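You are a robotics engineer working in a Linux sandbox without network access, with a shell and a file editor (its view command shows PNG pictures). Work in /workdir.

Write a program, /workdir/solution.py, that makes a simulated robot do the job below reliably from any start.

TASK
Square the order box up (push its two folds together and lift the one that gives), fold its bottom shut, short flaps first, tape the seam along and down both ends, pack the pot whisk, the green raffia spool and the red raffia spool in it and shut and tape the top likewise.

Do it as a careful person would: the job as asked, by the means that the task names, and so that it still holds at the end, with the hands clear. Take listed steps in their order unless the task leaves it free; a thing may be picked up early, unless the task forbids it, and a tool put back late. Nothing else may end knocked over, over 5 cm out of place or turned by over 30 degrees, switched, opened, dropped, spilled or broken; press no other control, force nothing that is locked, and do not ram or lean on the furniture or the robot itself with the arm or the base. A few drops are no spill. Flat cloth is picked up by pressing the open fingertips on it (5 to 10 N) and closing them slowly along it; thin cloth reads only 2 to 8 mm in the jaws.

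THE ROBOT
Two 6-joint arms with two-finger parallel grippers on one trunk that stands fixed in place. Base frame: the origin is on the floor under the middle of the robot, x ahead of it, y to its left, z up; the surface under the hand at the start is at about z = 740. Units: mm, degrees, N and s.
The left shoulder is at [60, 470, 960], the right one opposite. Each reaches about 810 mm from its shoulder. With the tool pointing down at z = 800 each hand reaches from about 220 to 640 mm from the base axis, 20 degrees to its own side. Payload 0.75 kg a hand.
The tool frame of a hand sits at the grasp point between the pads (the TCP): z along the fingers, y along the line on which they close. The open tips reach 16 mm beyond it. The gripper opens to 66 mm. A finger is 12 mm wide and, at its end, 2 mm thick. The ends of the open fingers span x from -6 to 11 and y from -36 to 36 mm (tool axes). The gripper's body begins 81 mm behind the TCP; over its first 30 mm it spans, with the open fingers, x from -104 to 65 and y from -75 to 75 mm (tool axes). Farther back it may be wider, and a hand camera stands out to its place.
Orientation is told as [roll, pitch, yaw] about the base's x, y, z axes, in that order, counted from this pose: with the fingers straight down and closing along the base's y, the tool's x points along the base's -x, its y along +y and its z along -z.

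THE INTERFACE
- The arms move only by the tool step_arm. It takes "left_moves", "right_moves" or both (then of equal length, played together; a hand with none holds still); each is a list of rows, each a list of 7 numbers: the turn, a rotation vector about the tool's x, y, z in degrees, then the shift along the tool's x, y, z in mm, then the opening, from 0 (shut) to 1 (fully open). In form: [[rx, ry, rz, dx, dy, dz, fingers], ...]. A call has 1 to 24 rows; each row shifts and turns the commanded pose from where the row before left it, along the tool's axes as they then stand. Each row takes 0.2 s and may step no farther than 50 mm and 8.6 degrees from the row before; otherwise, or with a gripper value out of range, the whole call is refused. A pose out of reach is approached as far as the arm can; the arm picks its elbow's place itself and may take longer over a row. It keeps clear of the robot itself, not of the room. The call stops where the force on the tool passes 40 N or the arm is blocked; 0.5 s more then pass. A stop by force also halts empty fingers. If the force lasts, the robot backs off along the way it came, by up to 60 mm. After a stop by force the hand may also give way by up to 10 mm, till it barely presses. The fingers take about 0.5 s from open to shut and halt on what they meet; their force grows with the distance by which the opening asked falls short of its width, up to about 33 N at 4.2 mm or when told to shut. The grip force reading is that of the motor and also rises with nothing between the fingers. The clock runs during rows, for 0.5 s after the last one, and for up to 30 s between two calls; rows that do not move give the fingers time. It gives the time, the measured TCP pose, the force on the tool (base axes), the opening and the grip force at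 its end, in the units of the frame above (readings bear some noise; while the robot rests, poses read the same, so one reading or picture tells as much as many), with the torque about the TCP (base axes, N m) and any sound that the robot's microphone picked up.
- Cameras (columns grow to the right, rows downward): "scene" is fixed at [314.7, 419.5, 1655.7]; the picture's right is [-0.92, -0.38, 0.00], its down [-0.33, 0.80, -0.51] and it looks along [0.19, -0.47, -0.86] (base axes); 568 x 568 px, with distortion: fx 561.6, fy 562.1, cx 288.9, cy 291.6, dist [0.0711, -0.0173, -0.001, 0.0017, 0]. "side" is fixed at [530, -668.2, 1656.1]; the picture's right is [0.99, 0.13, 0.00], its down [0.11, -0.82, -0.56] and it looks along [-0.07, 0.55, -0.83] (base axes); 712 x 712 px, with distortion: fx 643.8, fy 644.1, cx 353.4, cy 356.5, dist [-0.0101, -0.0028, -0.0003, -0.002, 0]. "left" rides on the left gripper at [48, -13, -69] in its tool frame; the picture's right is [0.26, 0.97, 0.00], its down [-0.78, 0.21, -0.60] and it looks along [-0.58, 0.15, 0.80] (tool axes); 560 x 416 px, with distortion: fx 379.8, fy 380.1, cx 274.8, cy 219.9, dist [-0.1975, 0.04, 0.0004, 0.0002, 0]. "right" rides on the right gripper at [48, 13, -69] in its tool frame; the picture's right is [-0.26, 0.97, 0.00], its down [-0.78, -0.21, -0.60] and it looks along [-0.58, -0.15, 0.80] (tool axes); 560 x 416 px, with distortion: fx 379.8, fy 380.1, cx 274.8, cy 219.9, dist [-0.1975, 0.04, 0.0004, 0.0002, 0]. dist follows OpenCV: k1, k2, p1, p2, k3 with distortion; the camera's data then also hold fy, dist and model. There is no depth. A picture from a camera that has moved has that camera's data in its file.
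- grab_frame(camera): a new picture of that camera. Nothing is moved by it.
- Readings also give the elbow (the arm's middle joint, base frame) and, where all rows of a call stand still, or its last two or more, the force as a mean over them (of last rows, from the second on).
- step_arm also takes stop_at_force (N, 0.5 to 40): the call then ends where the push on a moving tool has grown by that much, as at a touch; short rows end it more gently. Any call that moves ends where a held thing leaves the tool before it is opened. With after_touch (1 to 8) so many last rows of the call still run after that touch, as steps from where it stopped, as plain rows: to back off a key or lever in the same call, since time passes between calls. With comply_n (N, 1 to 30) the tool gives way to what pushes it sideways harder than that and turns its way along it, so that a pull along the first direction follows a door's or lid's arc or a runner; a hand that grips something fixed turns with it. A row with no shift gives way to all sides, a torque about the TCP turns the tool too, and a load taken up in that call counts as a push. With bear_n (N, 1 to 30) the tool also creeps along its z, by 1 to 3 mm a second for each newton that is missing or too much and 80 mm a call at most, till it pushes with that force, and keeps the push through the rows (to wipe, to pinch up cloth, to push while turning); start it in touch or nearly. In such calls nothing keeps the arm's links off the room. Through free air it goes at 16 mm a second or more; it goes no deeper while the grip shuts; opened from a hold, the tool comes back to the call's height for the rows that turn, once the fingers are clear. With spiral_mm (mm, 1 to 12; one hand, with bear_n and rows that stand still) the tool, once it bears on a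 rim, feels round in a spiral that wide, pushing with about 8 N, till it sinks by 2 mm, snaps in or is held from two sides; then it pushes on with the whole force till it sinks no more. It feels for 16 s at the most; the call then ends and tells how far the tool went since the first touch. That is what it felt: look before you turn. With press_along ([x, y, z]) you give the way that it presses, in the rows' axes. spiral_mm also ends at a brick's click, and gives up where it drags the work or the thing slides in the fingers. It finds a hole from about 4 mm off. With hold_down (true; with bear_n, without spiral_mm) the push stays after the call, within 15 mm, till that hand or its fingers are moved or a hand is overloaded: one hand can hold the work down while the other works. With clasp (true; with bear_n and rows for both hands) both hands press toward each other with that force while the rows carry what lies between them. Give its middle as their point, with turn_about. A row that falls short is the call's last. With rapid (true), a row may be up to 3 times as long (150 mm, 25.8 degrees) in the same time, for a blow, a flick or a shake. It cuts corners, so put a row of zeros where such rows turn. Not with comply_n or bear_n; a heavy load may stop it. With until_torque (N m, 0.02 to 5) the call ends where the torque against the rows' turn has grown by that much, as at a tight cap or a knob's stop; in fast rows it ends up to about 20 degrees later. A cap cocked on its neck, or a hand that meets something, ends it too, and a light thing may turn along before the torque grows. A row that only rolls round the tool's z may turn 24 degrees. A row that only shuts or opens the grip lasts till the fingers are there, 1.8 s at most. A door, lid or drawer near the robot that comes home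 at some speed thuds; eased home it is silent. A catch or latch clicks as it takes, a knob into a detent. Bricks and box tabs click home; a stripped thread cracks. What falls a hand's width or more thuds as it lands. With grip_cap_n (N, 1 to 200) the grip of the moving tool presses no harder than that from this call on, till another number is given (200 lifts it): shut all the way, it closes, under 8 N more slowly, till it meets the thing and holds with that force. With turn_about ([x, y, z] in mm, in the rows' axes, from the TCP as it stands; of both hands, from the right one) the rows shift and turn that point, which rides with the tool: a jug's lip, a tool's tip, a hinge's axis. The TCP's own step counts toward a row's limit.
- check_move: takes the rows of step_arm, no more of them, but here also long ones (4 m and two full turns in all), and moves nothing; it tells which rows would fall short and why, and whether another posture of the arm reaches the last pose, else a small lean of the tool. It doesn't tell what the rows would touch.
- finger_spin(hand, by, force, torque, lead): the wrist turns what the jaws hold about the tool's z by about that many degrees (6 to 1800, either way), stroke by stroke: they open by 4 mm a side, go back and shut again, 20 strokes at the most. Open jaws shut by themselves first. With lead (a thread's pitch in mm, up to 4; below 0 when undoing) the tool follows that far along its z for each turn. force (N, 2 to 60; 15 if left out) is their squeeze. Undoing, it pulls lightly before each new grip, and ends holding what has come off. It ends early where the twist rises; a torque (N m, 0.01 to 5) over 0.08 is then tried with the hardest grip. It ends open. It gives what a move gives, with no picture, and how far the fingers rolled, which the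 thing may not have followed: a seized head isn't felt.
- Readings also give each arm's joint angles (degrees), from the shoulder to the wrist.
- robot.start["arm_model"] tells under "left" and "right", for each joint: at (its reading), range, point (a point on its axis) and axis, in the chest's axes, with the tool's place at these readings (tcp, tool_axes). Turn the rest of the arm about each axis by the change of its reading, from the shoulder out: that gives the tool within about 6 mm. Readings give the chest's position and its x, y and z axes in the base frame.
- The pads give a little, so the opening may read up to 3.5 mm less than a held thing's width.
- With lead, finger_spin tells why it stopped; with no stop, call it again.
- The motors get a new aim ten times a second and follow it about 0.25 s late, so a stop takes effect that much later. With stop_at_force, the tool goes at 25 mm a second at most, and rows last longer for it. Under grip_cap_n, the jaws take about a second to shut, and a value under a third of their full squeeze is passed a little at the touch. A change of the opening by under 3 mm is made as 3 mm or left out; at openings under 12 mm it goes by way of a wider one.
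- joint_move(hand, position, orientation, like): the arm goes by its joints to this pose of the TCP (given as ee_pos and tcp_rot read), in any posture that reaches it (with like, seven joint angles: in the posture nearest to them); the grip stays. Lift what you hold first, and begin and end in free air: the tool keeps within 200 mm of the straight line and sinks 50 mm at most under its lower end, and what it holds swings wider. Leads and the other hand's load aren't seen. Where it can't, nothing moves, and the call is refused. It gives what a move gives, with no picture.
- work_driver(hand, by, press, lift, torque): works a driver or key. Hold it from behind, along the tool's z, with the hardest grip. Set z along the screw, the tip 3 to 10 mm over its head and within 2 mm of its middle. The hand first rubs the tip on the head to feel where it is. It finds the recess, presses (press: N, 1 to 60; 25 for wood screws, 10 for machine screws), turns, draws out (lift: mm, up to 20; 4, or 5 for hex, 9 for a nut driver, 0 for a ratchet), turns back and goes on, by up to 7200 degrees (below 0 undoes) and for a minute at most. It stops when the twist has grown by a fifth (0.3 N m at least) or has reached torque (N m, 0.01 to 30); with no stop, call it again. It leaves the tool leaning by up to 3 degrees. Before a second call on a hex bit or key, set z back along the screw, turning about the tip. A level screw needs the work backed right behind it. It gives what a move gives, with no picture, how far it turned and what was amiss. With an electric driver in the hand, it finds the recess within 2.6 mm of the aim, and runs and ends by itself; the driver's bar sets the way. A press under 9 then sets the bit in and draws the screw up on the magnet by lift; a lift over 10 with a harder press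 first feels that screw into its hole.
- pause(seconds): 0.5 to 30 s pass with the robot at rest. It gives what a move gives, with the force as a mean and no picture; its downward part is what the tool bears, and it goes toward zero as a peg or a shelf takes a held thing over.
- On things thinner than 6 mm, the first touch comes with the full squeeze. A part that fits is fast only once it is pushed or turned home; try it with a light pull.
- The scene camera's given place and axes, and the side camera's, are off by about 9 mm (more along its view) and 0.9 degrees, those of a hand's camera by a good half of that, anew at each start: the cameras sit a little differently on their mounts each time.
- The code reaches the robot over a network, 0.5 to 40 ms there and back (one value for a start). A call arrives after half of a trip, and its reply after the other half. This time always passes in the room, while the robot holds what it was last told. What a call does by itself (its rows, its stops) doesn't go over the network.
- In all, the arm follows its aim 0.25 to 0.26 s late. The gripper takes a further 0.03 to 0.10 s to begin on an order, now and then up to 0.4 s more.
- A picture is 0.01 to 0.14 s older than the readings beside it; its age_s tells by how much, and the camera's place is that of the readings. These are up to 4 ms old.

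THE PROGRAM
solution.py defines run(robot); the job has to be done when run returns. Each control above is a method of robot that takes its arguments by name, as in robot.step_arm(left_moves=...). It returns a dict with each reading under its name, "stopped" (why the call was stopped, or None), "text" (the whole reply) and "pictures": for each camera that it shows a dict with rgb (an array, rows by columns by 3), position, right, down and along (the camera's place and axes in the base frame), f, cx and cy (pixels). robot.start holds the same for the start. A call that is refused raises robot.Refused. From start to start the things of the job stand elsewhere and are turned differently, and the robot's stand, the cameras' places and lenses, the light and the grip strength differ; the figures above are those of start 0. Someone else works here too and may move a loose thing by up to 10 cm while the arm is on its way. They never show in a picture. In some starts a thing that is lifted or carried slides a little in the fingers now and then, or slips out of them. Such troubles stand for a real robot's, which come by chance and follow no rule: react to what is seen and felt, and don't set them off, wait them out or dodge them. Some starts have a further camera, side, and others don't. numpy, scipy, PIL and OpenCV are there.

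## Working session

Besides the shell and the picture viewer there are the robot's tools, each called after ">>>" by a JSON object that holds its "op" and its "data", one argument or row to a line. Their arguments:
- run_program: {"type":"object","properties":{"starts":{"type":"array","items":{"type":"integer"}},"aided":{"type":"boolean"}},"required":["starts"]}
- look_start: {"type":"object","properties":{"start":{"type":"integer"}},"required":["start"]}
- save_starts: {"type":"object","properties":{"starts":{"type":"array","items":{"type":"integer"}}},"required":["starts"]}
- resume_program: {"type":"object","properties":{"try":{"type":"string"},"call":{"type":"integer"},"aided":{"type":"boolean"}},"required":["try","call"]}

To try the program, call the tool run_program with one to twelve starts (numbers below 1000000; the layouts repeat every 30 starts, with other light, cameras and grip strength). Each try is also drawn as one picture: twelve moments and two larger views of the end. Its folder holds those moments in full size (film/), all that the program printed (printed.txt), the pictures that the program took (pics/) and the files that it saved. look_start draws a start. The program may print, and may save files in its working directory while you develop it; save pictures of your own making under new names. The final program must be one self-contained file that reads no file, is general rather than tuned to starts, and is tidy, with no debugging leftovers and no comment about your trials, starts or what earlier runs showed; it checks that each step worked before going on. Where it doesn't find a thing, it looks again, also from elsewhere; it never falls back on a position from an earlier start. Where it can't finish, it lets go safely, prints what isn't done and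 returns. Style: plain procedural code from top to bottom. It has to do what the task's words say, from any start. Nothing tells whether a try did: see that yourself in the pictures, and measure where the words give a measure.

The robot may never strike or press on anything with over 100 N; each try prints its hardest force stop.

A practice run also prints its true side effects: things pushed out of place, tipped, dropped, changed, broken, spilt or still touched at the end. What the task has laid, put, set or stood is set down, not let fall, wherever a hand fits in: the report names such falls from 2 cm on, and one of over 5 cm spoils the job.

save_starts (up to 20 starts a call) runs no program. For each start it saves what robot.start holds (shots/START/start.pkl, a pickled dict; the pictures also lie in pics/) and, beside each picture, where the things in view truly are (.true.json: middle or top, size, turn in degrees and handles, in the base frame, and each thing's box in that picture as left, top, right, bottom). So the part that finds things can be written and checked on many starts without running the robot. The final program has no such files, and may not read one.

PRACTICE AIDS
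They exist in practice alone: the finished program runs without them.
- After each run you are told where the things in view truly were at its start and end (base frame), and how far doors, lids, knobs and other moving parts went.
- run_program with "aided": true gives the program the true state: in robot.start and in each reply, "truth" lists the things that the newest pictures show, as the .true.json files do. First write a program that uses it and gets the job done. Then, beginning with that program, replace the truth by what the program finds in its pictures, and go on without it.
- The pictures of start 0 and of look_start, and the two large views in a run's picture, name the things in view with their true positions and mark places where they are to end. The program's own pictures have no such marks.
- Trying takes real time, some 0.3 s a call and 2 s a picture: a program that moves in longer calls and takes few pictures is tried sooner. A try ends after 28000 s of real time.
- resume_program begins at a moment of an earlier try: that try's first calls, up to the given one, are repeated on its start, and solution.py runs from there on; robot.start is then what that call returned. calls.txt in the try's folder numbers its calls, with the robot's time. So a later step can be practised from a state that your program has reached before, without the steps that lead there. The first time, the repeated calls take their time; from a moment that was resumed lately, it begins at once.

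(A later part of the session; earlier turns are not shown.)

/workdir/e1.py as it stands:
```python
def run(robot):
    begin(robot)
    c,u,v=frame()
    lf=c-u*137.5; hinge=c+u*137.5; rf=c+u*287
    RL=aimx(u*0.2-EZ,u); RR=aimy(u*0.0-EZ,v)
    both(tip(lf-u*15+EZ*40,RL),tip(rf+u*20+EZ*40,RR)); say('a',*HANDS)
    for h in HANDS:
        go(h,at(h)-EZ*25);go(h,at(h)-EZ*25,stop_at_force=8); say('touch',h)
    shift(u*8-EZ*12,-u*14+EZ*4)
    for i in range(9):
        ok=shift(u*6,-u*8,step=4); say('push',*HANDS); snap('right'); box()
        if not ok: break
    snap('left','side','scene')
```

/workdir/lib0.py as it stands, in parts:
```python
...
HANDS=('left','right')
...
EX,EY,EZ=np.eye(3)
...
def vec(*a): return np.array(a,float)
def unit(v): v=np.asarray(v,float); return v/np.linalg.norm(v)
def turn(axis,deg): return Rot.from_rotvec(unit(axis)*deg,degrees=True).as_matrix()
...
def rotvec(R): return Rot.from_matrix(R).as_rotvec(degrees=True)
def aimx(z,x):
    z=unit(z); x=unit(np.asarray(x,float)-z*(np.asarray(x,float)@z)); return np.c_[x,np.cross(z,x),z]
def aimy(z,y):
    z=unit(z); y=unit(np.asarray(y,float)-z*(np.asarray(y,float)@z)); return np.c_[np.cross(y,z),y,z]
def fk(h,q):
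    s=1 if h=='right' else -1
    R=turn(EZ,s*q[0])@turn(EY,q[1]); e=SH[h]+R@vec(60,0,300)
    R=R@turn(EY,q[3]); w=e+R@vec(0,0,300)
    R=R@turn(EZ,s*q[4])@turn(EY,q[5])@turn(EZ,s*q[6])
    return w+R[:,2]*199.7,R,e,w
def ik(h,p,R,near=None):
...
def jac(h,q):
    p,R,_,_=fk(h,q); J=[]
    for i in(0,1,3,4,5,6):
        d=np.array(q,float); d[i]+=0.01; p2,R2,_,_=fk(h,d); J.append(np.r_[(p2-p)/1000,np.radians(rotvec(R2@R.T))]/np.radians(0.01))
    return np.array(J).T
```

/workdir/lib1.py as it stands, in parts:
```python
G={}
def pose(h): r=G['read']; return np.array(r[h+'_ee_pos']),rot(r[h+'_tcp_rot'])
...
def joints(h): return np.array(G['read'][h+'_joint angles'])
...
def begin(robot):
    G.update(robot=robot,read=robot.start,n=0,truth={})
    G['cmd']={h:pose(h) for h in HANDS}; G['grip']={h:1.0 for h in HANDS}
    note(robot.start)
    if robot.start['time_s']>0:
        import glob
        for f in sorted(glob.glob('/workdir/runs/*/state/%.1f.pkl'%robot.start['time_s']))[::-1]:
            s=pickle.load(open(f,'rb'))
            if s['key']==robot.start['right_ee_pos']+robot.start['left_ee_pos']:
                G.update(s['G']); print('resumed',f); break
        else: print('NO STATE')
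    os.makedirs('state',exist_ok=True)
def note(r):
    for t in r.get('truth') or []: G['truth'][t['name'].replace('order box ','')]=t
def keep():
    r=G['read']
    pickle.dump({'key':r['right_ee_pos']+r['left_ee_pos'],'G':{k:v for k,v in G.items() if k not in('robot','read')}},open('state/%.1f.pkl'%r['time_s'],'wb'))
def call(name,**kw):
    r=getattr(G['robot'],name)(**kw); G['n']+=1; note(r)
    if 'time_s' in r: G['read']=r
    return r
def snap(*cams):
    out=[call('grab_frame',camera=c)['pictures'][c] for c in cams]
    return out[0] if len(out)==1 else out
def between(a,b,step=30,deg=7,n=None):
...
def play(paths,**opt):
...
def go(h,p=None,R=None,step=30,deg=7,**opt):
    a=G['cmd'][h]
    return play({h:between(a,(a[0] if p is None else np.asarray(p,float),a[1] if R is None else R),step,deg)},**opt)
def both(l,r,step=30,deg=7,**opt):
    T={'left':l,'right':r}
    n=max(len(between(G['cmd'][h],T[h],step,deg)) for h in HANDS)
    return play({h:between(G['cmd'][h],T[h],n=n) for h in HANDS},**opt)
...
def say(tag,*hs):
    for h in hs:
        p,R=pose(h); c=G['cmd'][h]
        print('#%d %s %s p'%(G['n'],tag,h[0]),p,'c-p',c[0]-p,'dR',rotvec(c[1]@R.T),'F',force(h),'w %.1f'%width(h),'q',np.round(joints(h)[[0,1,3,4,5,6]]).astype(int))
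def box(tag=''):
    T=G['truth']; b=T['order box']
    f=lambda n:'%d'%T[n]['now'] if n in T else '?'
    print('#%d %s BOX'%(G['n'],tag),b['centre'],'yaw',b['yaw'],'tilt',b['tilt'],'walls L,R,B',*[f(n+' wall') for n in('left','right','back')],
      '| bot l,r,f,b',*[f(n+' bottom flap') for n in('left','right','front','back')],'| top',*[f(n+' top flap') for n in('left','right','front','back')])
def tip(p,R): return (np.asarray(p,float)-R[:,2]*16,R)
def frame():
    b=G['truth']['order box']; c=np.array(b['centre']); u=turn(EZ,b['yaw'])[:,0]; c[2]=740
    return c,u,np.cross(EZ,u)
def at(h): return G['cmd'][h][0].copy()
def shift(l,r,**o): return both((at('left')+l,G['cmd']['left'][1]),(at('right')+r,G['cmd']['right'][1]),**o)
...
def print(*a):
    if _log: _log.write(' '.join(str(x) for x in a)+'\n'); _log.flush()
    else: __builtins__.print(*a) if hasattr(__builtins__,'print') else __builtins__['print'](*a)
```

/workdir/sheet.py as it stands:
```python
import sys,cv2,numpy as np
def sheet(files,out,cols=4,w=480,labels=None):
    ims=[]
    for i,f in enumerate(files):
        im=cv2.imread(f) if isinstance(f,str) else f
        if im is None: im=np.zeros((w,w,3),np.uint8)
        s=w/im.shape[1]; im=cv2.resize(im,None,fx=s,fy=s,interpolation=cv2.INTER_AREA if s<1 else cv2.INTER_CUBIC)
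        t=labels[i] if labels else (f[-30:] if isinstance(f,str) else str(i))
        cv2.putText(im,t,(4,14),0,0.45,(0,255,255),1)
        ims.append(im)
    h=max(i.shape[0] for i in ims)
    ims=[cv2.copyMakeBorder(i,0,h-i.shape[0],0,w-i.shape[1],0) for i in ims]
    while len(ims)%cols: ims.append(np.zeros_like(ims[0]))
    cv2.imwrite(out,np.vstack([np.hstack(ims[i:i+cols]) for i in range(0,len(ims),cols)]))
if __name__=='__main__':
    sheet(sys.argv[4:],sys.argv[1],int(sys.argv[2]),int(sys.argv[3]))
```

```bash
cd /workdir; python3 - <<'E'
s=open('lib1.py').read()
a=s.index("    if robot.start['time_s']>0:"); b=s.index("def note")
s=s[:a]+'''    if robot.start['time_s']>0:
        import glob
        t=robot.start['time_s']; key=np.array(robot.start['right_ee_pos']+robot.start['left_ee_pos']); best=None
        for f in sorted(glob.glob('/workdir/runs/*/state/*.pkl')):
            d=abs(float(os.path.basename(f)[:-4])-t)
            if d<0.35:
                s=pickle.load(open(f,'rb')); e=np.abs(np.array(s['key'])-key).max()+d
                if e<1.5 and (best is None or e<=best[0]): best=(e,f,s)
        if best: G.update(best[2]['G']); print('resumed',best[1],G['n']); note(robot.start)
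        else: print('NO STATE'); raise SystemExit
    os.makedirs('state',exist_ok=True)
'''+s[b:]
s=s.replace("    return out[0] if len(out)==1 else out","    keep(); return out[0] if len(out)==1 else out")
s+='''
LO=vec(-175,-104,-1,2,-175,-105,-175); HI=vec(175,70,1,178,175,126,175)
def solve(h,P,near=None):
    c=ik(h,*P[:2])
    if c is None: raise RuntimeError('reach %s %s'%(h,P[0]))
    near=joints(h) if near is None else near
    return min(c,key=lambda q:np.abs(q-near)[4:].sum()+1000*((q<LO)|(q>HI)).any()+2*max(0,abs(q[4])-110))
def swing(h,P,n=None,step=35,deg=7):
    q0=ik(h,*G['cmd'][h],joints(h)); q0=joints(h) if q0 is None else q0; q1=solve(h,P,q0)
    for m in ([n] if n else range(1,200)):
        path=[fk(h,q0+(q1-q0)*i/m)[:2] for i in range(m+1)]
        if n or all(np.linalg.norm(a[0]-b[0])<step and np.linalg.norm(rotvec(a[1].T@b[1]))<deg for a,b in zip(path,path[1:])): return path[1:]
def jgo(**T):
    n=max(len(swing(h,P)) for h,P in T.items())
    return play({h:swing(h,P,n) for h,P in T.items()})
'''
open('lib1.py','w').write(s)
E
sed -i 's/    both(tip(lf-u\*15+EZ\*40,RL),tip(rf+u\*20+EZ\*40,RR)); say/    jgo(left=tip(lf-u*15+EZ*80,RL),right=tip(rf+u*20+EZ*80,RR));shift(-EZ*40,-EZ*40); say/' e1.py; ./mk e1.py
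```

```text
(no output)
```

>>> {"op": "resume_program", "data": {
  "try": "006_start10",
  "call": 9,
  "aided": true
}}

```text
start 10: the program ran to its end; ended at 32 s after 21 calls; force stops 1, the hardest at 40 N; side effects: order box is still touched; order box back is still touched; picture: runs/008_start10/film.png
truly, at the start (base frame, mm): order box middle [475.0, -135.0, 742.0], turned -90.0 degrees; pot whisk middle [382.0, 158.0, 764.0], turned 151.0 degrees; order box inside top [420.0, -135.0, 818.0], turned -90.0 degrees; green raffia spool middle [630.0, 189.0, 768.0], turned -151.0 degrees; red raffia spool middle [559.0, 273.0, 768.0], turned -26.0 degrees; order box left bottom flap middle [380.0, -72.0, 748.0], turned to 0.0 degrees (shut 90.0, open 0.0); order box front bottom flap middle [376.0, -135.0, 742.0], turned to 0.0 degrees (shut 90.0, open 0.0); order box left wall middle [475.0, -72.0, 748.0], turned to 2.0 degrees (shut 90.0, open 0.0); order box back bottom flap middle [376.0, -285.0, 751.0], turned to 0.0 degrees (shut 90.0, open 0.0); order box back wall middle [475.0, -285.0, 751.0], turned to 178.0 degrees (shut 90.0, open 0.0); order box left top flap middle [570.0, -72.0, 748.0], turned to 0.0 degrees (shut 90.0, open 0.0); order box front top flap middle [574.0, -135.0, 742.0], turned to 0.0 degrees (shut 90.0, open 0.0); order box right bottom flap middle [380.0, -348.0, 744.0], turned to -0.0 degrees (shut 90.0, open 0.0); order box right wall middle [475.0, -348.0, 744.0], turned to 2.0 degrees (shut 90.0, open 0.0); order box back top flap middle [574.0, -285.0, 751.0], turned to 0.0 degrees (shut 90.0, open 0.0); order box right top flap middle [570.0, -348.0, 744.0], turned to -0.0 degrees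 (shut 90.0, open 0.0)
truly, at the end (base frame, mm): order box middle [386.0, -144.0, 742.0], turned -93.0 degrees; pot whisk middle [382.0, 158.0, 764.0], turned 151.0 degrees; order box inside top [332.0, -141.0, 818.0], turned -93.0 degrees; green raffia spool middle [630.0, 189.0, 768.0], turned -151.0 degrees; red raffia spool middle [559.0, 273.0, 768.0], turned -26.0 degrees; order box left wall middle [390.0, -81.0, 748.0], turned to 2.0 degrees (shut 90.0, open 0.0); order box left top flap middle [484.0, -87.0, 748.0], turned to 0.0 degrees (shut 90.0, open 0.0); order box right bottom flap middle [279.0, -350.0, 744.0], turned to -0.0 degrees (shut 90.0, open 0.0); order box left bottom flap middle [295.0, -76.0, 748.0], turned to 0.0 degrees (shut 90.0, open 0.0); order box back wall middle [377.0, -293.0, 751.0], turned to 178.0 degrees (shut 90.0, open 0.0); order box front top flap middle [485.0, -150.0, 742.0], turned to 0.0 degrees (shut 90.0, open 0.0); order box back bottom flap middle [279.0, -288.0, 751.0], turned to 0.0 degrees (shut 90.0, open 0.0); order box back top flap middle [476.0, -299.0, 751.0], turned to 0.0 degrees (shut 90.0, open 0.0); red tape gun middle [499.0, -551.0, 769.0], turned 10.0 degrees; order box front bottom flap middle [287.0, -138.0, 742.0], turned to 0.1 degrees (shut 90.0, open 0.0)
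truly, parts that move: order box left bottom flap turns from 90 (shut) to 0 (open) degrees: 0 at the start, 0 to 0 on the way, 0 at the end; order box front bottom flap turns from 90 (shut) to 0 (open) degrees: 0 at the start, 0 to 0.1 on the way, 0.1 at the end; order box left wall turns from 90 (shut) to 0 (open) degrees: 2 at the start, 2 to 2.1 on the way, 2 at the end; order box back bottom flap turns from 90 (shut) to 0 (open) degrees: 0 at the start, 0 to 0 on the way, 0 at the end; order box back wall turns from 90 (shut) to 0 (open) degrees: 178 at the start, 177.9 to 178 on the way, 178 at the end; order box left top flap turns from 90 (shut) to 0 (open) degrees: 0 at the start, 0 to 0 on the way, 0 at the end; order box front top flap turns from 90 (shut) to 0 (open) degrees: 0 at the start, 0 to 0 on the way, 0 at the end; order box right bottom flap turns from 90 (shut) to 0 (open) degrees: -0 at the start, -0 to -0 on the way, -0 at the end
```

```bash
cd /workdir; ./L
```

```text
/workdir/runs/008_start10/
resumed /workdir/runs/006_start10/state/12.8.pkl 8
#11 a l p [363.9   5.5 805.6] c-p [-1.6  3.1 -9.9] dR [0.5 0.8 0. ] F [ 0.8 -2.9  4.4] w 0.0 q [ 55  44  73   8  54 142]
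#11 a r p [ 370.9 -452.1  800.9] c-p [-0.5 -1.9 -4.9] dR [-0.2  0.2 -0.2] F [1.2 0.6 3.6] w 0.0 q [  3  13 129   0  37  92]
#13 touch l p [363.1   5.6 756.4] c-p [0. 0. 0.] dR [0. 0. 0.] F [-2.5  1.7 -0.6] w 0.0 q [ 55  49  73   8  48 140]
#15 touch r p [ 373.2 -452.   755.4] c-p [0. 0. 0.] dR [0. 0. 0.] F [ 0.1  0.5 -1.2] w 0.0 q [  3  22 129   0  29  92]
#17 push l p [382.4   1.6 756.3] c-p [-19.1 -10.  -11.9] dR [ 0.2  0.9 -1.5] F [-7.1 18.7 13.3] w 0.0 q [ 54  51  69   7  50 142]
#17 push r p [ 369.7 -446.7  755.7] c-p [ 3.1 16.7  3.7] dR [ 0.4 -0.9  1.9] F [  0.9 -10.2  -4.2] w 0.0 q [  4  22 129   0  30  95]
#18  BOX [369.0, -149.0, 742.0] yaw -90.0 tilt 0 walls L,R,B 2 2 178 | bot l,r,f,b 0 0 0 0 | top 0 0 0 0
#19 push l p [391.    2.5 756.2] c-p [-27.6 -16.9 -11.8] dR [-0.1  1.  -2.4] F [-8.6 23.  14.2] w 0.0 q [ 53  52  67   7  51 142]
#19 push r p [ 369.1 -445.   755.9] c-p [ 3.6 23.   3.5] dR [ 0.6 -1.1  2.8] F [ -1.9 -14.8  -3.8] w 0.0 q [  5  22 129  -1  30  97]
#20  BOX [376.0, -147.0, 742.0] yaw -91.0 tilt 0 walls L,R,B 2 2 178 | bot l,r,f,b 0 0 0 0 | top 0 0 0 0
#21 push l p [400.2   4.4 756. ] c-p [-36.6 -24.8 -11.6] dR [-0.4  1.1 -3.4] F [-8.1 25.7 15.3] w 0.0 q [ 52  53  65   6  52 143]
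#21 push r p [ 368.8 -442.5  756. ] c-p [ 3.7 28.5  3.4] dR [ 0.8 -1.2  3.8] F [ -3.8 -18.9  -2.5] w 0.0 q [  5  22 129  -1  30  99]
#22  BOX [383.0, -145.0, 742.0] yaw -93.0 tilt 0 walls L,R,B 2 2 177 | bot l,r,f,b 0 0 0 0 | top 0 0 0 0
#23 push l p [406.8   5.  756.2] c-p [-43.1 -31.4 -11.8] dR [-1.   0.9 -4. ] F [-9.5 29.2 18. ] w 0.0 q [ 52  54  63   6  54 143]
#23 push r p [ 368.6 -441.4  756.3] c-p [ 3.8 35.4  3.1] dR [ 1.  -1.3  4.6] F [ -5.8 -22.5  -1.8] w 0.0 q [  6  22 129  -1  30 100]
#24  BOX [386.0, -144.0, 742.0] yaw -94.0 tilt 0 walls L,R,B 2 2 177 | bot l,r,f,b 0 0 0 0 | top 0 0 0 0
   #25 stopped in row 2 (left hand): the force on the tool passed its limit at 40 N (the readings are from after the stop); the commanded pose is now the mea
#25 push l p [410.3   5.7 756.4] c-p [0. 0. 0.] dR [0. 0. 0.] F [ 11.1 -12.3   0.9] w 0.0 q [ 51  54  62   6  54 143]
#25 push r p [ 368.9 -441.2  756.6] c-p [0. 0. 0.] dR [0. 0. 0.] F [ 0.3 -0.7 -1.4] w 0.0 q [  6  22 129  -1  30 100]
#26  BOX [386.0, -144.0, 742.0] yaw -93.0 tilt 0 walls L,R,B 2 2 178 | bot l,r,f,b 0 0 0 0 | top 0 0 0 0
```

```bash
cd /workdir; cat >> lib1.py <<'E'
STIFF=vec(1.2,5.5,5.0,1.2,1.7,1.2)
def loaded(h,P,F,arm=vec(0,0,16),near=None):
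    q=solve(h,P,near); J=jac(h,q); F=np.asarray(F,float)
    q[[0,1,3,4,5,6]]+=J.T@np.r_[F,np.cross(P[1]@arm/1000,F)]/STIFF
    return fk(h,q)[:2]
E
cat > e1.py <<'E'
def run(robot):
    begin(robot)
    c,u,v=frame()
    lf=c-u*137.5; hinge=c+u*137.5; rf=c+u*287
    RL=aimx(u*0.3-EZ,-u); RR=aimy(u*0.15-EZ,v)
    jgo(left=tip(lf-u*18+EZ*80,RL),right=tip(rf+u*20+EZ*80,RR));shift(-EZ*55,-EZ*55)
    P={}
    for h in HANDS:
        go(h,at(h)-EZ*35,stop_at_force=8); say('touch',h); P[h]=pose(h)
    L=(P['left'][0]+u*12,RL); R=(P['right'][0]-u*14+EZ*2,RR)
    for F,up in((5,0),(10,0),(15,0),(15,8),(20,8),(20,16),(24,16),(24,25),(28,25),(28,35),(32,35)):
        ok=both(loaded('left',L,u*F-EZ*4),loaded('right',(R[0]+EZ*up,RR),-u*F+EZ*3),step=4); call('pause',seconds=1.5); say('push %d %d'%(F,up),*HANDS); snap('right'); box()
        if not ok: break
    snap('left','side','scene')
E
./mk e1.py
```

```text
(no output)
```

>>> {"op": "resume_program", "data": {
  "try": "006_start10",
  "call": 9,
  "aided": true
}}

```text
start 10: the program ran to its end; ended at 52 s after 34 calls; force stops 0; side effects: order box is still touched; picture: runs/009_start10/film.png
truly, at the start (base frame, mm): order box middle [475.0, -135.0, 742.0], turned -90.0 degrees; pot whisk middle [382.0, 158.0, 764.0], turned 151.0 degrees; order box inside top [420.0, -135.0, 818.0], turned -90.0 degrees; green raffia spool middle [630.0, 189.0, 768.0], turned -151.0 degrees; red raffia spool middle [559.0, 273.0, 768.0], turned -26.0 degrees; order box left bottom flap middle [380.0, -72.0, 748.0], turned to 0.0 degrees (shut 90.0, open 0.0); order box front bottom flap middle [376.0, -135.0, 742.0], turned to 0.0 degrees (shut 90.0, open 0.0); order box left wall middle [475.0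, -72.0, 748.0], turned to 2.0 degrees (shut 90.0, open 0.0); order box back bottom flap middle [376.0, -285.0, 751.0], turned to 0.0 degrees (shut 90.0, open 0.0); order box back wall middle [475.0, -285.0, 751.0], turned to 178.0 degrees (shut 90.0, open 0.0); order box left top flap middle [570.0, -72.0, 748.0], turned to 0.0 degrees (shut 90.0, open 0.0); order box front top flap middle [574.0, -135.0, 742.0], turned to 0.0 degrees (shut 90.0, open 0.0); order box right bottom flap middle [380.0, -348.0, 744.0], turned to -0.0 degrees (shut 90.0, open 0.0); order box right wall middle [475.0, -348.0, 744.0], turned to 2.0 degrees (shut 90.0, open 0.0); order box back top flap middle [574.0, -285.0, 751.0], turned to 0.0 degrees (shut 90.0, open 0.0); order box right top flap middle [570.0, -348.0, 744.0], turned to -0.0 degrees (shut 90.0, open 0.0)
truly, at the end (base frame, mm): order box middle [369.0, -144.0, 747.0], turned -89.0 degrees; pot whisk middle [382.0, 158.0, 764.0], turned 151.0 degrees; order box inside top [314.0, -142.0, 824.0], turned -89.0 degrees; green raffia spool middle [630.0, 189.0, 768.0], turned -151.0 degrees; red raffia spool middle [559.0, 273.0, 768.0], turned -26.0 degrees; order box left wall middle [368.0, -81.0, 755.0], turned to 5.2 degrees (shut 90.0, open 0.0); order box left bottom flap middle [273.0, -81.0, 755.0], turned to 0.0 degrees (shut 90.0, open 0.0); order box right bottom flap middle [276.0, -357.0, 762.0], turned to -0.0 degrees (shut 90.0, open 0.0); order box left top flap middle [463.0, -80.0, 755.0], turned to 0.0 degrees (shut 90.0, open 0.0); order box back wall middle [371.0, -292.0, 770.0], turned to 174.8 degrees (shut 90.0, open 0.0); order box front bottom flap middle [270.0, -145.0, 747.0], turned to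 0.1 degrees (shut 90.0, open 0.0); order box back bottom flap middle [272.0, -293.0, 770.0], turned to 0.0 degrees (shut 90.0, open 0.0); order box front top flap middle [468.0, -143.0, 747.0], turned to 0.0 degrees (shut 90.0, open 0.0); order box back top flap middle [469.0, -291.0, 770.0], turned to 0.0 degrees (shut 90.0, open 0.0); red tape gun middle [499.0, -551.0, 769.0], turned 10.0 degrees
truly, parts that move: order box left bottom flap turns from 90 (shut) to 0 (open) degrees: 0 at the start, 0 to 0 on the way, 0 at the end; order box front bottom flap turns from 90 (shut) to 0 (open) degrees: 0 at the start, 0 to 0.1 on the way, 0.1 at the end; order box left wall turns from 90 (shut) to 0 (open) degrees: 2 at the start, 2 to 11.1 on the way, 5.2 at the end; order box back bottom flap turns from 90 (shut) to 0 (open) degrees: 0 at the start, 0 to 0 on the way, 0 at the end; order box back wall turns from 90 (shut) to 0 (open) degrees: 178 at the start, 168.9 to 178 on the way, 174.8 at the end; order box left top flap turns from 90 (shut) to 0 (open) degrees: 0 at the start, 0 to 0 on the way, 0 at the end; order box front top flap turns from 90 (shut) to 0 (open) degrees: 0 at the start, 0 to 0 on the way, 0 at the end; order box right bottom flap turns from 90 (shut) to 0 (open) degrees: -0 at the start, -0 to -0 on the way, -0 at the end
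```

```bash
cd /workdir; ./L 112
```

```text
/workdir/runs/009_start10/
resumed /workdir/runs/006_start10/state/12.8.pkl 8
#11 touch l p [363.6  10.6 758.1] c-p [0. 0. 0.] dR [0. 0. 0.] F [-3.6  3.1  0.6] w 0.0 q [ 53  46  80  14  41 -
#12 touch r p [ 373.1 -448.5  756.8] c-p [0. 0. 0.] dR [0. 0. 0.] F [3.3 0.7 0.5] w 0.0 q [  9  22 129 -15  31 1
#14 push 5 0 l p [360.3   2.2 758.2] c-p [ -6.7 -10.9  -1.8] dR [-0.9 -0.4 -0.7] F [-9.5 18.7  5.9] w 0.0 q [ 54
#14 push 5 0 r p [ 370.4 -440.2  759. ] c-p [ 4.  14.3  1.2] dR [ 0.6 -0.9  1.8] F [-4.1 -9.1 -1.2] w 0.0 q [ 11
#15  BOX [367.0, -142.0, 742.0] yaw -89.0 tilt 0 walls L,R,B 2 2 178 | bot l,r,f,b 0 0 0 0 | top 0 0 0 0
#17 push 10 0 l p [361.3   1.8 758.1] c-p [-16.4 -20.5   2. ] dR [-1.9 -0.7 -1.8] F [-6.7 20.5  6.5] w 0.0 q [ 5
#17 push 10 0 r p [ 372.3 -440.6  759.7] c-p [ 2.3 23.2  0.8] dR [ 1.2 -0.9  2.9] F [ -0.7 -14.1   0.3] w 0.0 q 
#18  BOX [368.0, -143.0, 742.0] yaw -89.0 tilt 0 walls L,R,B 2 2 178 | bot l,r,f,b 0 0 0 0 | top 0 0 0 0
#20 push 15 0 l p [361.9   1.7 758. ] c-p [-25.9 -30.1   5.9] dR [-2.7 -0.9 -2.5] F [-4.4 21.4  7.7] w 0.0 q [ 5
#20 push 15 0 r p [ 372.4 -440.7  759.8] c-p [ 2.1 31.8  1. ] dR [ 1.6 -1.2  3.6] F [  1.  -19.5   1. ] w 0.0 q 
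#21  BOX [368.0, -143.0, 742.0] yaw -89.0 tilt 0 walls L,R,B 2 2 177 | bot l,r,f,b 0 0 0 0 | top 0 0 0 0
#23 push 15 8 l p [362.1   1.4 758. ] c-p [-26.1 -29.8   5.9] dR [-2.6 -0.9 -2.5] F [-4.4 21.6  8.3] w 0.0 q [ 5
#23 push 15 8 r p [ 370.9 -440.8  764. ] c-p [ 3.4 32.   4.8] dR [ 1.6 -1.7  3.8] F [  3.2 -19.2  -7.9] w 0.0 q 
#24  BOX [368.0, -143.0, 742.0] yaw -89.0 tilt 0 walls L,R,B 4 4 175 | bot l,r,f,b 0 0 0 0 | top 0 0 0 0
#26 push 20 8 l p [362.3   1.3 758. ] c-p [-35.5 -39.3   9.7] dR [-3.5 -1.1 -3.6] F [-3.4 25.5  7.8] w 0.0 q [ 5
#26 push 20 8 r p [ 371.  -441.   764.1] c-p [ 3.  40.8  5. ] dR [ 2.  -1.9  4.7] F [  1.2 -24.6  -6.1] w 0.0 q 
#27  BOX [368.0, -143.0, 742.0] yaw -89.0 tilt 0 walls L,R,B 4 4 175 | bot l,r,f,b 0 0 0 0 | top 0 0 0 0
#29 push 20 16 l p [362.5   1.1 758.1] c-p [-35.7 -39.1   9.6] dR [-3.5 -1.  -3.6] F [-3.4 26.7  8.4] w 0.0 q [ 
#29 push 20 16 r p [ 371.  -440.2  772.2] c-p [ 2.7 40.1  4.9] dR [ 2.3 -1.8  4.7] F [  3.4 -24.2  -6.4] w 0.0 q
#30  BOX [368.0, -143.0, 742.0] yaw -89.0 tilt 0 walls L,R,B 7 7 172 | bot l,r,f,b 0 0 0 0 | top 0 0 0 0
#32 push 24 16 l p [362.7   1.  758.1] c-p [-43.5 -46.5  12.7] dR [-4.3 -1.2 -4.4] F [-5.6 32.3  8.8] w 0.0 q [ 
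#32 push 24 16 r p [ 371.5 -440.3  772.7] c-p [ 1.7 47.1  4.7] dR [ 2.6 -2.   5.4] F [  1.8 -28.3  -3.6] w 0.0 q
#33  BOX [368.0, -143.0, 742.0] yaw -89.0 tilt 0 walls L,R,B 7 7 172 | bot l,r,f,b 0 0 0 0 | top 0 0 0 0
#35 push 24 25 l p [363.    0.6 758.1] c-p [-43.8 -46.1  12.7] dR [-4.2 -1.1 -4.5] F [-4.7 31.3  7.9] w 0.0 q [ 
#35 push 24 25 r p [ 371.3 -439.4  782. ] c-p [ 1.6 46.5  4.4] dR [ 2.8 -1.8  5.4] F [  1.  -27.3  -5.3] w 0.0 q
#36  BOX [369.0, -144.0, 742.0] yaw -89.0 tilt 0 walls L,R,B 11 11 168 | bot l,r,f,b 0 0 0 0 | top 0 0 0 0
   #37 stopped in row 3 (right hand): the arm was blocked (hand on something outside); the commanded pose is now
#38 push 28 25 l p [363.5   0.9 758.2] c-p [ 0.  -0.2  0. ] dR [ 0.  -0.1 -0.1] F [ 1.2 -2.8 -0.5] w 0.0 q [ 54 
#38 push 28 25 r p [ 371.5 -440.6  782.4] c-p [ 0.  -0.1  0. ] dR [0. 0. 0.] F [ 0.5 -1.1 -0.9] w 0.0 q [ 11  18
#39  BOX [369.0, -144.0, 747.0] yaw -89.0 tilt 2 walls L,R,B 5 5 174 | bot l,r,f,b 0 0 0 0 | top 0 0 0 0
```

```bash
cd /workdir; cat > e1.py <<'E'
def run(robot):
    begin(robot)
    c,u,v=frame()
    L=pose('left'); p0,RR=pose('right'); L=(L[0],aimx(u*0.3-EZ,-u)); RR=aimy(u*0.15-EZ,v)
    def arc(a): return 149*(u*(np.cos(np.radians(a))-np.cos(np.radians(7)))+EZ*(np.sin(np.radians(a))-np.sin(np.radians(7))))
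    for a,F in((12,18),(18,14),(25,10),(32,8),(40,7),(50,6)):
        d=unit(u*(275+149*np.cos(np.radians(a)))+EZ*149*np.sin(np.radians(a)))
        Rr=turn(v,(a-7)*0.6)@RR
        ok=both(loaded('left',L,d*F-EZ*6),loaded('right',tip(p0+RR[:,2]*16+arc(a),Rr),-d*F+EZ*2),step=6); say('push %d %d'%(a,F),*HANDS); snap('right'); box()
    snap('left','side')
    go('right',at('right')+u*70,step=10); snap('right'); box()
    call('pause',seconds=5);snap('right'); box()
    go('left',at('left')+EZ*170-u*20); snap('left'); box()
    c,u,v=frame()
    RL=aimx(u*0.3+v*0.5-EZ,-v)
    jgo(left=tip(c-u*50-v*110+EZ*180,RL))
    go('left',*tip(c-u*50-v*150+EZ*30,RL)); go('left',*tip(c-u*50-v*85+EZ*15,RL)); go('left',at('left')-EZ*30,stop_at_force=8); go('left',at('left')-EZ*8); say('pin','left'); snap('side'); box()
E
./mk e1.py
```

```text
(no output)
```

>>> {"op": "resume_program", "data": {
  "try": "009_start10",
  "call": 31,
  "aided": true
}}

```text
start 10: the program ran to its end; ended at 68 s after 26 calls; force stops 0; side effects: order box left bottom is still touched; picture: runs/010_start10/film.png
truly, at the start (base frame, mm): order box middle [475.0, -135.0, 742.0], turned -90.0 degrees; pot whisk middle [382.0, 158.0, 764.0], turned 151.0 degrees; order box inside top [420.0, -135.0, 818.0], turned -90.0 degrees; green raffia spool middle [630.0, 189.0, 768.0], turned -151.0 degrees; red raffia spool middle [559.0, 273.0, 768.0], turned -26.0 degrees; order box left bottom flap middle [380.0, -72.0, 748.0], turned to 0.0 degrees (shut 90.0, open 0.0); order box front bottom flap middle [376.0, -135.0, 742.0], turned to 0.0 degrees (shut 90.0, open 0.0); order box left wall middle [475.0, -72.0, 748.0], turned to 2.0 degrees (shut 90.0, open 0.0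); order box back bottom flap middle [376.0, -285.0, 751.0], turned to 0.0 degrees (shut 90.0, open 0.0); order box back wall middle [475.0, -285.0, 751.0], turned to 178.0 degrees (shut 90.0, open 0.0); order box left top flap middle [570.0, -72.0, 748.0], turned to 0.0 degrees (shut 90.0, open 0.0); order box front top flap middle [574.0, -135.0, 742.0], turned to 0.0 degrees (shut 90.0, open 0.0); order box right bottom flap middle [380.0, -348.0, 744.0], turned to -0.0 degrees (shut 90.0, open 0.0); order box right wall middle [475.0, -348.0, 744.0], turned to 2.0 degrees (shut 90.0, open 0.0); order box back top flap middle [574.0, -285.0, 751.0], turned to 0.0 degrees (shut 90.0, open 0.0); order box right top flap middle [570.0, -348.0, 744.0], turned to -0.0 degrees (shut 90.0, open 0.0)
truly, at the end (base frame, mm): order box middle [360.0, -154.0, 743.0], turned -88.0 degrees; pot whisk middle [382.0, 158.0, 764.0], turned 151.0 degrees; order box inside top [304.0, -155.0, 819.0], turned -88.0 degrees; green raffia spool middle [630.0, 189.0, 768.0], turned -151.0 degrees; red raffia spool middle [559.0, 273.0, 768.0], turned -26.0 degrees; order box left bottom flap middle [263.0, -94.0, 747.0], turned to 1.2 degrees (shut 90.0, open 0.0); order box front bottom flap middle [261.0, -157.0, 741.0], turned to -0.9 degrees (shut 90.0, open 0.0); order box left wall middle [358.0, -91.0, 749.0], turned to 2.0 degrees (shut 90.0, open 0.0); order box left top flap middle [453.0, -89.0, 750.0], turned to 0.0 degrees (shut 90.0, open 0.0); order box back wall middle [364.0, -304.0, 752.0], turned to 178.0 degrees (shut 90.0, open 0.0); order box front top flap middle [459.0, -151.0, 744.0], turned to 0.0 degrees (shut 90.0, open 0.0); red tape gun middle [499.0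, -551.0, 769.0], turned 10.0 degrees; order box back bottom flap middle [265.0, -307.0, 751.0], turned to 0.0 degrees (shut 90.0, open 0.0); order box back top flap middle [463.0, -301.0, 753.0], turned to 0.0 degrees (shut 90.0, open 0.0)
truly, parts that move: order box left bottom flap turns from 90 (shut) to 0 (open) degrees: 0 at the start, 0 to 1.2 on the way, 1.2 at the end; order box front bottom flap turns from 90 (shut) to 0 (open) degrees: 0 at the start, -0.9 to 0.1 on the way, -0.9 at the end; order box left wall turns from 90 (shut) to 0 (open) degrees: 2 at the start, 2 to 50.2 on the way, 2 at the end; order box back bottom flap turns from 90 (shut) to 0 (open) degrees: 0 at the start, 0 to 0 on the way, 0 at the end; order box back wall turns from 90 (shut) to 0 (open) degrees: 178 at the start, 129.8 to 178 on the way, 178 at the end; order box left top flap turns from 90 (shut) to 0 (open) degrees: 0 at the start, 0 to 0 on the way, 0 at the end; order box front top flap turns from 90 (shut) to 0 (open) degrees: 0 at the start, 0 to 0 on the way, 0 at the end; order box right bottom flap turns from 90 (shut) to 0 (open) degrees: -0 at the start, -0 to -0 on the way, -0 at the end
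```

```bash
cd /workdir; ./L 112; d=$(ls -d runs/*/ | tail -1); python3 sheet.py v/a.png 3 640 $(ls $d/pics/*side.png | tail -2) $d/film/11*
```

```text
/workdir/runs/010_start10/
resumed /workdir/runs/009_start10/state/41.8.pkl 30
#31 push 12 18 l p [362.4   1.3 757.9] c-p [-33.1 -32.    7.1] dR [-2.8 -0.7 -3.4] F [ 5.  12.1  7.6] w 0.0 q [ 
#31 push 12 18 r p [ 371.7 -438.4  782.7] c-p [-1.2 29.6  3.7] dR [ 2.1 -0.9  3.5] F [  8.4 -17.5  -5.4] w 0.0 q
#32  BOX [368.0, -143.0, 742.0] yaw -89.0 tilt 0 walls L,R,B 11 11 168 | bot l,r,f,b 0 0 0 0 | top 0 0 0 0
#33 push 18 14 l p [362.4   1.3 757.9] c-p [-25.7 -24.4   4.3] dR [-1.9 -0.5 -2.3] F [6.7 5.1 7.2] w 0.0 q [ 54 
#33 push 18 14 r p [ 369.6 -434.5  798.6] c-p [ 0.2 22.   2.6] dR [ 1.5 -0.7  2.2] F [  5.3 -12.7  -3.8] w 0.0 q
#34  BOX [368.0, -144.0, 742.0] yaw -89.0 tilt 0 walls L,R,B 18 18 161 | bot l,r,f,b 0 0 0 0 | top 0 0 0 0
#35 push 25 10 l p [362.3   1.3 757.9] c-p [-18.6 -16.6   1.3] dR [-1.2 -0.3 -1.7] F [6.5 2.7 4.9] w 0.0 q [ 54 
#35 push 25 10 r p [ 366.6 -429.   813.5] c-p [ 2.9 15.5  4.5] dR [ 1.3 -1.   1.2] F [ 1.3 -9.8 -4.5] w 0.0 q [ 
#36  BOX [367.0, -144.0, 742.0] yaw -90.0 tilt 0 walls L,R,B 24 24 155 | bot l,r,f,b 0 0 0 0 | top 0 0 0 0
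#37 push 32 8 l p [362.3   1.4 757.9] c-p [-15.1 -12.7  -0.2] dR [-0.9 -0.2 -1.5] F [-2.6 11.1  3.1] w 0.0 q [ 5
#37 push 32 8 r p [ 365.6 -422.   828.4] c-p [ 3.6 12.8  5.5] dR [ 1.5 -1.   0.9] F [-0.2 -7.6 -5.7] w 0.0 q [  
#38  BOX [367.0, -145.0, 742.0] yaw -90.0 tilt 0 walls L,R,B 31 31 148 | bot l,r,f,b 0 0 0 0 | top 0 0 0 0
#39 push 40 7 l p [362.2   1.6 757.9] c-p [-13.1 -10.9  -0.8] dR [-0.8 -0.2 -1.4] F [0.5 8.3 4.2] w 0.0 q [ 54  
#39 push 40 7 r p [ 365.9 -409.8  846.4] c-p [2.8 9.8 4.1] dR [ 1.2 -0.8  1. ] F [ 0.7 -5.  -4.7] w 0.0 q [  4  
#40  BOX [367.0, -145.0, 742.0] yaw -90.0 tilt 0 walls L,R,B 40 40 139 | bot l,r,f,b 0 0 0 0 | top 0 0 0 0
#41 push 50 6 l p [362.1   1.6 757.9] c-p [-11.2  -8.9  -1.4] dR [-0.6 -0.  -1. ] F [-0.3  6.7  3.2] w 0.0 q [ 5
#41 push 50 6 r p [ 365.5 -393.2  863.4] c-p [2.7 8.2 5.2] dR [ 1.2 -0.8  1. ] F [ 0.  -4.3 -5. ] w 0.0 q [  4  
#42  BOX [367.0, -145.0, 742.0] yaw -90.0 tilt 0 walls L,R,B 50 50 129 | bot l,r,f,b 0 0 0 0 | top 0 0 0 0
#46  BOX [359.0, -152.0, 742.0] yaw -88.0 tilt 0 walls L,R,B 13 13 166 | bot l,r,f,b 0 0 0 0 | top 0 0 0 0
#48  BOX [359.0, -152.0, 742.0] yaw -88.0 tilt 0 walls L,R,B 13 13 166 | bot l,r,f,b 0 0 0 0 | top 0 0 0 0
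#50  BOX [359.0, -152.0, 742.0] yaw -88.0 tilt 0 walls L,R,B 13 13 166 | bot l,r,f,b 0 0 0 0 | top 0 0 0 0
   #52 left hand out of reach, approached as far as the arm can: row 6 (row 6: the arm would meet the robot's bo
#55 pin l p [ 272.5 -101.2  767.5] c-p [ -7.2   0.1 -36.7] dR [-0.1  0.5 -0.1] F [-4.7 14.5 11.1] w 0.0 q [ 77  
#56  BOX [360.0, -154.0, 743.0] yaw -88.0 tilt 1 walls L,R,B 2 2 178 | bot l,r,f,b 1 0 0 0 | top 0 0 0 0
```

View /workdir/v/a.png

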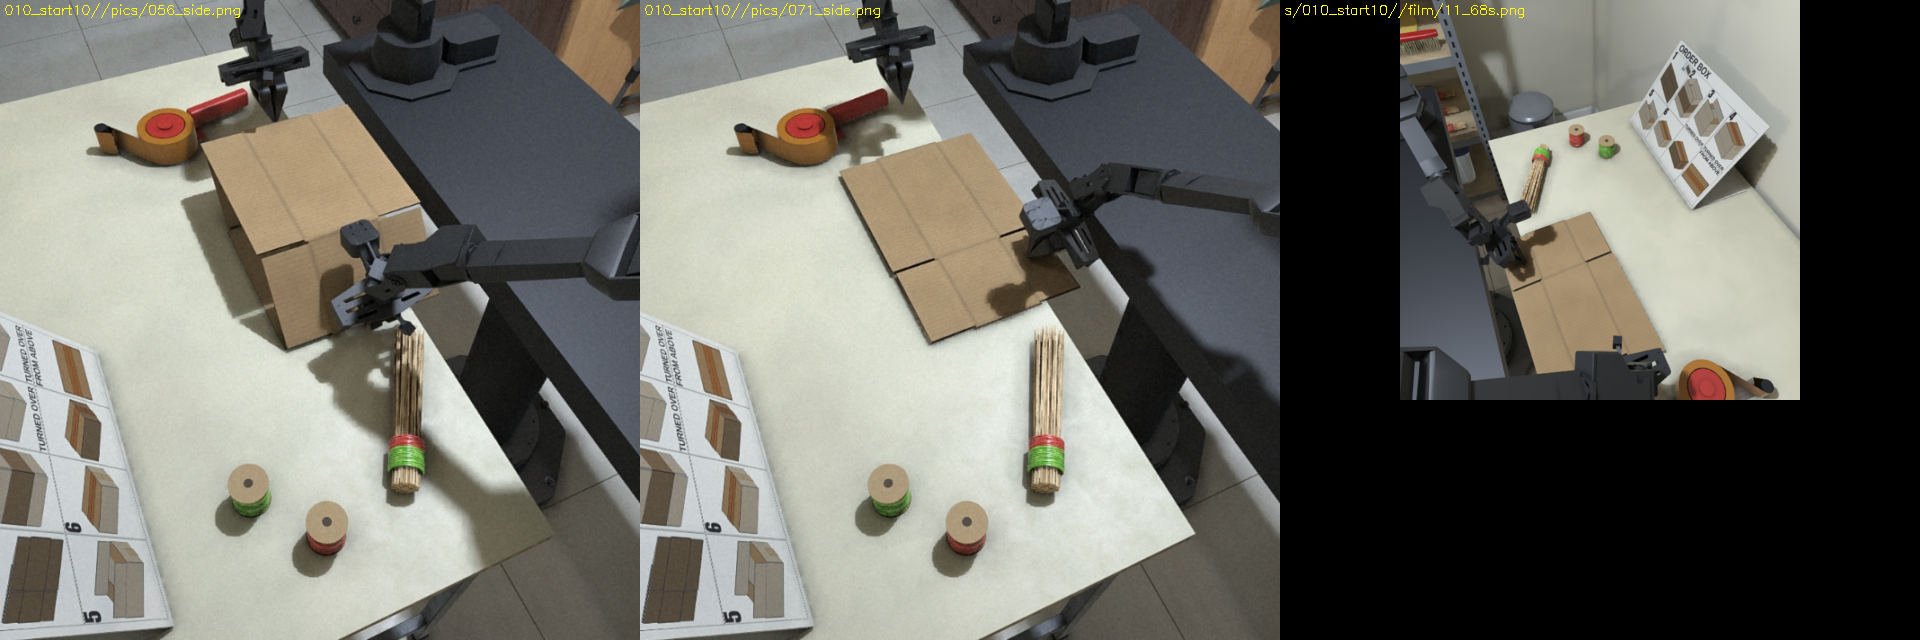

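```bash
cd /workdir; cat > e1.py <<'E'
def run(robot):
    begin(robot)
    c,u,v=frame()
    L,RL=pose('left'); L=L+RL[:,2]*16; RL=aimx(u*0.3-EZ,-u); p0,RR=pose('right'); p0=p0+RR[:,2]*16;RR=aimy(u*0.15-EZ,v)
    cs=lambda a:u*np.cos(np.radians(a))+EZ*np.sin(np.radians(a))
    for a,F,lean,up in((55,6,15,0),(60,6,30,0),(70,6,35,10),(80,6,42,25),(90,6,50,40),(100,6,55,50),(110,6,60,60),(120,6,65,70)):
        tl=np.degrees(up/275); hinge=c+u*137.5
        d=unit(u*275+149*cs(a-tl)-EZ*up)
        Rr=turn(v,(min(a,80)-7)*0.6)@RR
        ok=both(loaded('left',tip(L+EZ*up+u*(up*up/550+(3 if up else 0)),turn(v,-lean)@RL),d*F-EZ*(6 if up==0 else -2)),loaded('right',tip(p0+149*(cs(a-tl)-cs(50)),Rr),-d*F+EZ*0),step=6,deg=4); say('push %d %d'%(a,F),*HANDS); snap('side'); box()
    snap('left','right')
    go('right',at('right')+u*120,step=10); snap('side'); box()
    go('left',at('left')-u*50,step=10); snap('side'); box()
    call('pause',seconds=5);snap('side'); box()
E
./mk e1.py
```

```text
(no output)
```

>>> {"op": "resume_program", "data": {
  "try": "010_start10",
  "call": 43,
  "aided": true
}}

```text
start 10: the program ran to its end; ended at 70 s after 24 calls; force stops 0; side effects: order whisk on the floor; picture: runs/011_start10/film.png
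truly, at the start (base frame, mm): order box middle [475.0, -135.0, 742.0], turned -90.0 degrees; pot whisk middle [382.0, 158.0, 764.0], turned 151.0 degrees; order box inside top [420.0, -135.0, 818.0], turned -90.0 degrees; green raffia spool middle [630.0, 189.0, 768.0], turned -151.0 degrees; red raffia spool middle [559.0, 273.0, 768.0], turned -26.0 degrees; order box left bottom flap middle [380.0, -72.0, 748.0], turned to 0.0 degrees (shut 90.0, open 0.0); order box front bottom flap middle [376.0, -135.0, 742.0], turned to 0.0 degrees (shut 90.0, open 0.0); order box left wall middle [475.0, -72.0, 748.0], turned to 2.0 degrees (shut 90.0, open 0.0); order box back bottom flap middle [376.0, -285.0, 751.0], turned to 0.0 degrees (shut 90.0, open 0.0); order box back wall middle [475.0, -285.0, 751.0], turned to 178.0 degrees (shut 90.0, open 0.0); order box left top flap middle [570.0, -72.0, 748.0], turned to 0.0 degrees (shut 90.0, open 0.0); order box front top flap middle [574.0, -135.0, 742.0], turned to 0.0 degrees (shut 90.0, open 0.0); order box right bottom flap middle [380.0, -348.0, 744.0], turned to -0.0 degrees (shut 90.0, open 0.0); order box right wall middle [475.0, -348.0, 744.0], turned to 2.0 degrees (shut 90.0, open 0.0); order box back top flap middle [574.0, -285.0, 751.0], turned to 0.0 degrees (shut 90.0, open 0.0); order box right top flap middle [570.0, -348.0, 744.0], turned to -0.0 degrees (shut 90.0, open 0.0)
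truly, at the end (base frame, mm): order box middle [484.0, -86.0, 876.0], turned -89.0 degrees; order box inside top [560.0, -85.0, 931.0], turned -89.0 degrees; green raffia spool middle [630.0, 189.0, 768.0], turned -151.0 degrees; red raffia spool middle [559.0, 273.0, 768.0], turned -26.0 degrees; order box left top flap middle [528.0, -9.0, 782.0], turned to -0.6 degrees (shut 90.0, open 0.0); order box front top flap middle [485.0, -86.0, 778.0], turned to 1.4 degrees (shut 90.0, open 0.0); order box right wall middle [529.0, -287.0, 876.0], turned to 33.6 degrees (shut 90.0, open 0.0); order box left wall middle [527.0, -9.0, 876.0], turned to 33.6 degrees (shut 90.0, open 0.0); order box right bottom flap middle [529.0, -286.0, 971.0], turned to 0.2 degrees (shut 90.0, open 0.0); order box right top flap middle [529.0, -287.0, 782.0], turned to -0.0 degrees (shut 90.0, open 0.0); order box left bottom flap middle [527.0, -9.0, 971.0], turned to 0.0 degrees (shut 90.0, open 0.0); order box front bottom flap middle [484.0, -86.0, 975.0], turned to 0.1 degrees (shut 90.0, open 0.0); red tape gun middle [499.0, -551.0, 769.0], turned 10.0 degrees; order box back wall middle [573.0, -210.0, 876.0], turned to 146.4 degrees (shut 90.0, open 0.0); order box back bottom flap middle [573.0, -210.0, 975.0], turned to 0.0 degrees (shut 90.0, open 0.0); order box back top flap middle [572.0, -210.0, 778.0], turned to 0.3 degrees (shut 90.0, open 0.0)
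truly, parts that move: order box left bottom flap turns from 90 (shut) to 0 (open) degrees: 0 at the start, 0 to 0 on the way, 0 at the end; order box front bottom flap turns from 90 (shut) to 0 (open) degrees: 0 at the start, 0 to 0.1 on the way, 0.1 at the end; order box left wall turns from 90 (shut) to 0 (open) degrees: 2 at the start, 2 to 75.7 on the way, 33.6 at the end; order box back bottom flap turns from 90 (shut) to 0 (open) degrees: 0 at the start, 0 to 0 on the way, 0 at the end; order box back wall turns from 90 (shut) to 0 (open) degrees: 178 at the start, 104.3 to 178 on the way, 146.4 at the end; order box left top flap turns from 90 (shut) to 0 (open) degrees: 0 at the start, -0.6 to 0 on the way, -0.6 at the end; order box front top flap turns from 90 (shut) to 0 (open) degrees: 0 at the start, 0 to 1.8 on the way, 1.4 at the end; order box right bottom flap turns from 90 (shut) to 0 (open) degrees: -0 at the start, -0 to 0.2 on the way, 0.2 at the end
```

```bash
cd /workdir; ./L 152; d=$(ls -d runs/*/ | tail -1); python3 sheet.py v/a.png 4 480 $(ls $d/pics/*side.png | tail -9| head -8)
```

```text
/workdir/runs/011_start10/
resumed /workdir/runs/010_start10/state/49.2.pkl 44
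#45 push 55 6 l p [362.4   4.8 758.5] c-p [-11.9  -6.9  -3.9] dR [-0.2 -0.3 -0.8] F [4.2 2.3 7.5] w 0.0 q [ 50  44  88  44  30 -76]
#45 push 55 6 r p [ 365.  -383.4  869.8] c-p [-2.8  9.1  1. ] dR [ 1.2 -0.2  1.2] F [ 8.4 -5.1  0.3] w 0.0 q [  4   4 127  26  51  77]
#46  BOX [367.0, -144.0, 743.0] yaw -90.0 tilt 1 walls L,R,B 55 55 124 | bot l,r,f,b 0 0 0 0 | top 0 0 0 0
#47 push 60 6 l p [371.   -3.6 779.8] c-p [-20.7   5.1 -27.9] dR [ 2.2  1.7 -1.6] F [ 4.   0.2 22.3] w 0.0 q [  46   43   96   89   30 -122]
#47 push 60 6 r p [ 363.9 -372.8  876.3] c-p [-2.   8.6  1.2] dR [0.9 0.1 1.2] F [ 4.6 -3.8  0.7] w 0.0 q [  4   4 127  30  52  75]
#48  BOX [372.0, -154.0, 756.0] yaw -91.0 tilt 6 walls L,R,B 69 69 111 | bot l,r,f,b 0 0 0 0 | top 0 0 0 0
#49 push 70 6 l p [371.2  -4.  788.9] c-p [-17.7  -2.  -16.6] dR [ 0.8  0.8 -1.8] F [ 5.9  0.4 14.9] w 0.0 q [  45   43   98   98   34 -130]
#49 push 70 6 r p [ 362.  -353.1  885.3] c-p [-0.5  5.6  0.5] dR [ 0.9 -0.2  0.7] F [-0.9 -2.6  1.1] w 0.0 q [  4   4 127  36  54  70]
#50  BOX [373.0, -155.0, 767.0] yaw -91.0 tilt 5 walls L,R,B 75 75 104 | bot l,r,f,b 0 0 0 0 | top 0 0 0 0
#51 push 80 6 l p [370.4  -2.5 801.5] c-p [-16.9  -2.9 -15.7] dR [ 0.8  0.6 -1.6] F [ 4.5  1.8 13.2] w 0.0 q [  44   43  100  108   41 -140]
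#51 push 80 6 r p [ 363.2 -336.3  892.6] c-p [-2.   4.1 -1.9] dR [0.9 0.6 0.4] F [ 0.9 -2.   3.5] w 0.0 q [  4   4 128  44  55  65]
#52  BOX [361.0, -155.0, 800.0] yaw -95.0 tilt 13 walls L,R,B 70 70 109 | bot l,r,f,b 0 0 0 0 | top 0 0 0 0
#53 push 90 6 l p [374.1  -1.2 815.7] c-p [-20.7  -4.3 -17.1] dR [ 0.9  1.1 -2.1] F [ 3.8  3.  14.5] w 0.0 q [  43   44  102  116   48 -149]
#53 push 90 6 r p [ 360.7 -324.1  892.3] c-p [0.2 9.4 2.1] dR [ 0.9 -0.4  1. ] F [-2.6 -6.3  0.1] w 0.0 q [  6   4 128  44  55  68]
#54  BOX [373.0, -154.0, 821.0] yaw -92.0 tilt 11 walls L,R,B 69 69 111 | bot l,r,f,b 0 0 0 0 | top 0 0 0 0
#55 push 100 6 l p [377.6   1.8 824.7] c-p [-24.2  -8.  -17.6] dR [ 1.4 -0.9 -3. ] F [ 0.7  9.  17.4] w 0.0 q [  41   45  102  120   54 -150]
#55 push 100 6 r p [ 367.8 -320.2  892. ] c-p [-7.3 26.   4. ] dR [1.7 0.1 2.9] F [ -7.7 -17.8   1.8] w 0.0 q [  7   4 127  44  53  70]
#56  BOX [379.0, -152.0, 826.0] yaw -91.0 tilt 9 walls L,R,B 72 72 107 | bot l,r,f,b 0 0 0 0 | top 0 0 0 0
#57 push 110 6 l p [356.7  -8.3 820.4] c-p [-3.5  0.9 -5. ] dR [-0.1  0.1 -0.1] F [ 2.3 -0.9  4.5] w 0.0 q [  43   47  102  122   59 -155]
#57 push 110 6 r p [ 358.6 -277.9  894.1] c-p [1.5 4.3 0.8] dR [ 0.6 -0.3  0.2] F [-6.5 -3.5  1.4] w 0.0 q [ 14   5 126  46  51  73]
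#58  BOX [373.0, -148.0, 878.0] yaw -84.0 tilt 47 walls L,R,B 50 50 129 | bot l,r,f,b 0 0 0 0 | top 0 0 1 0
#59 push 120 6 l p [355.   -8.7 827.1] c-p [-2.2 -0.4 -3.5] dR [-0.5 -0.1 -0.1] F [-1.6  3.1  4.4] w 0.0 q [  43   48  102  125   64 -157]
#59 push 120 6 r p [ 358.1 -258.3  890. ] c-p [1.7 4.9 1. ] dR [ 0.7 -0.4  0.2] F [-7.1 -4.3  1.8] w 0.0 q [ 18   6 125  47  49  75]
#60  BOX [385.0, -144.0, 890.0] yaw -77.0 tilt 52 walls L,R,B 38 38 141 | bot l,r,f,b 0 0 0 0 | top 0 0 1 0
#64  BOX [484.0, -86.0, 876.0] yaw -89.0 tilt 90 walls L,R,B 33 33 146 | bot l,r,f,b 0 0 0 0 | top 0 0 1 0
#66  BOX [484.0, -86.0, 876.0] yaw -89.0 tilt 90 walls L,R,B 33 33 146 | bot l,r,f,b 0 0 0 0 | top 0 0 1 0
#68  BOX [484.0, -86.0, 876.0] yaw -89.0 tilt 90 walls L,R,B 33 33 146 | bot l,r,f,b 0 0 0 0 | top 0 0 1 0
```

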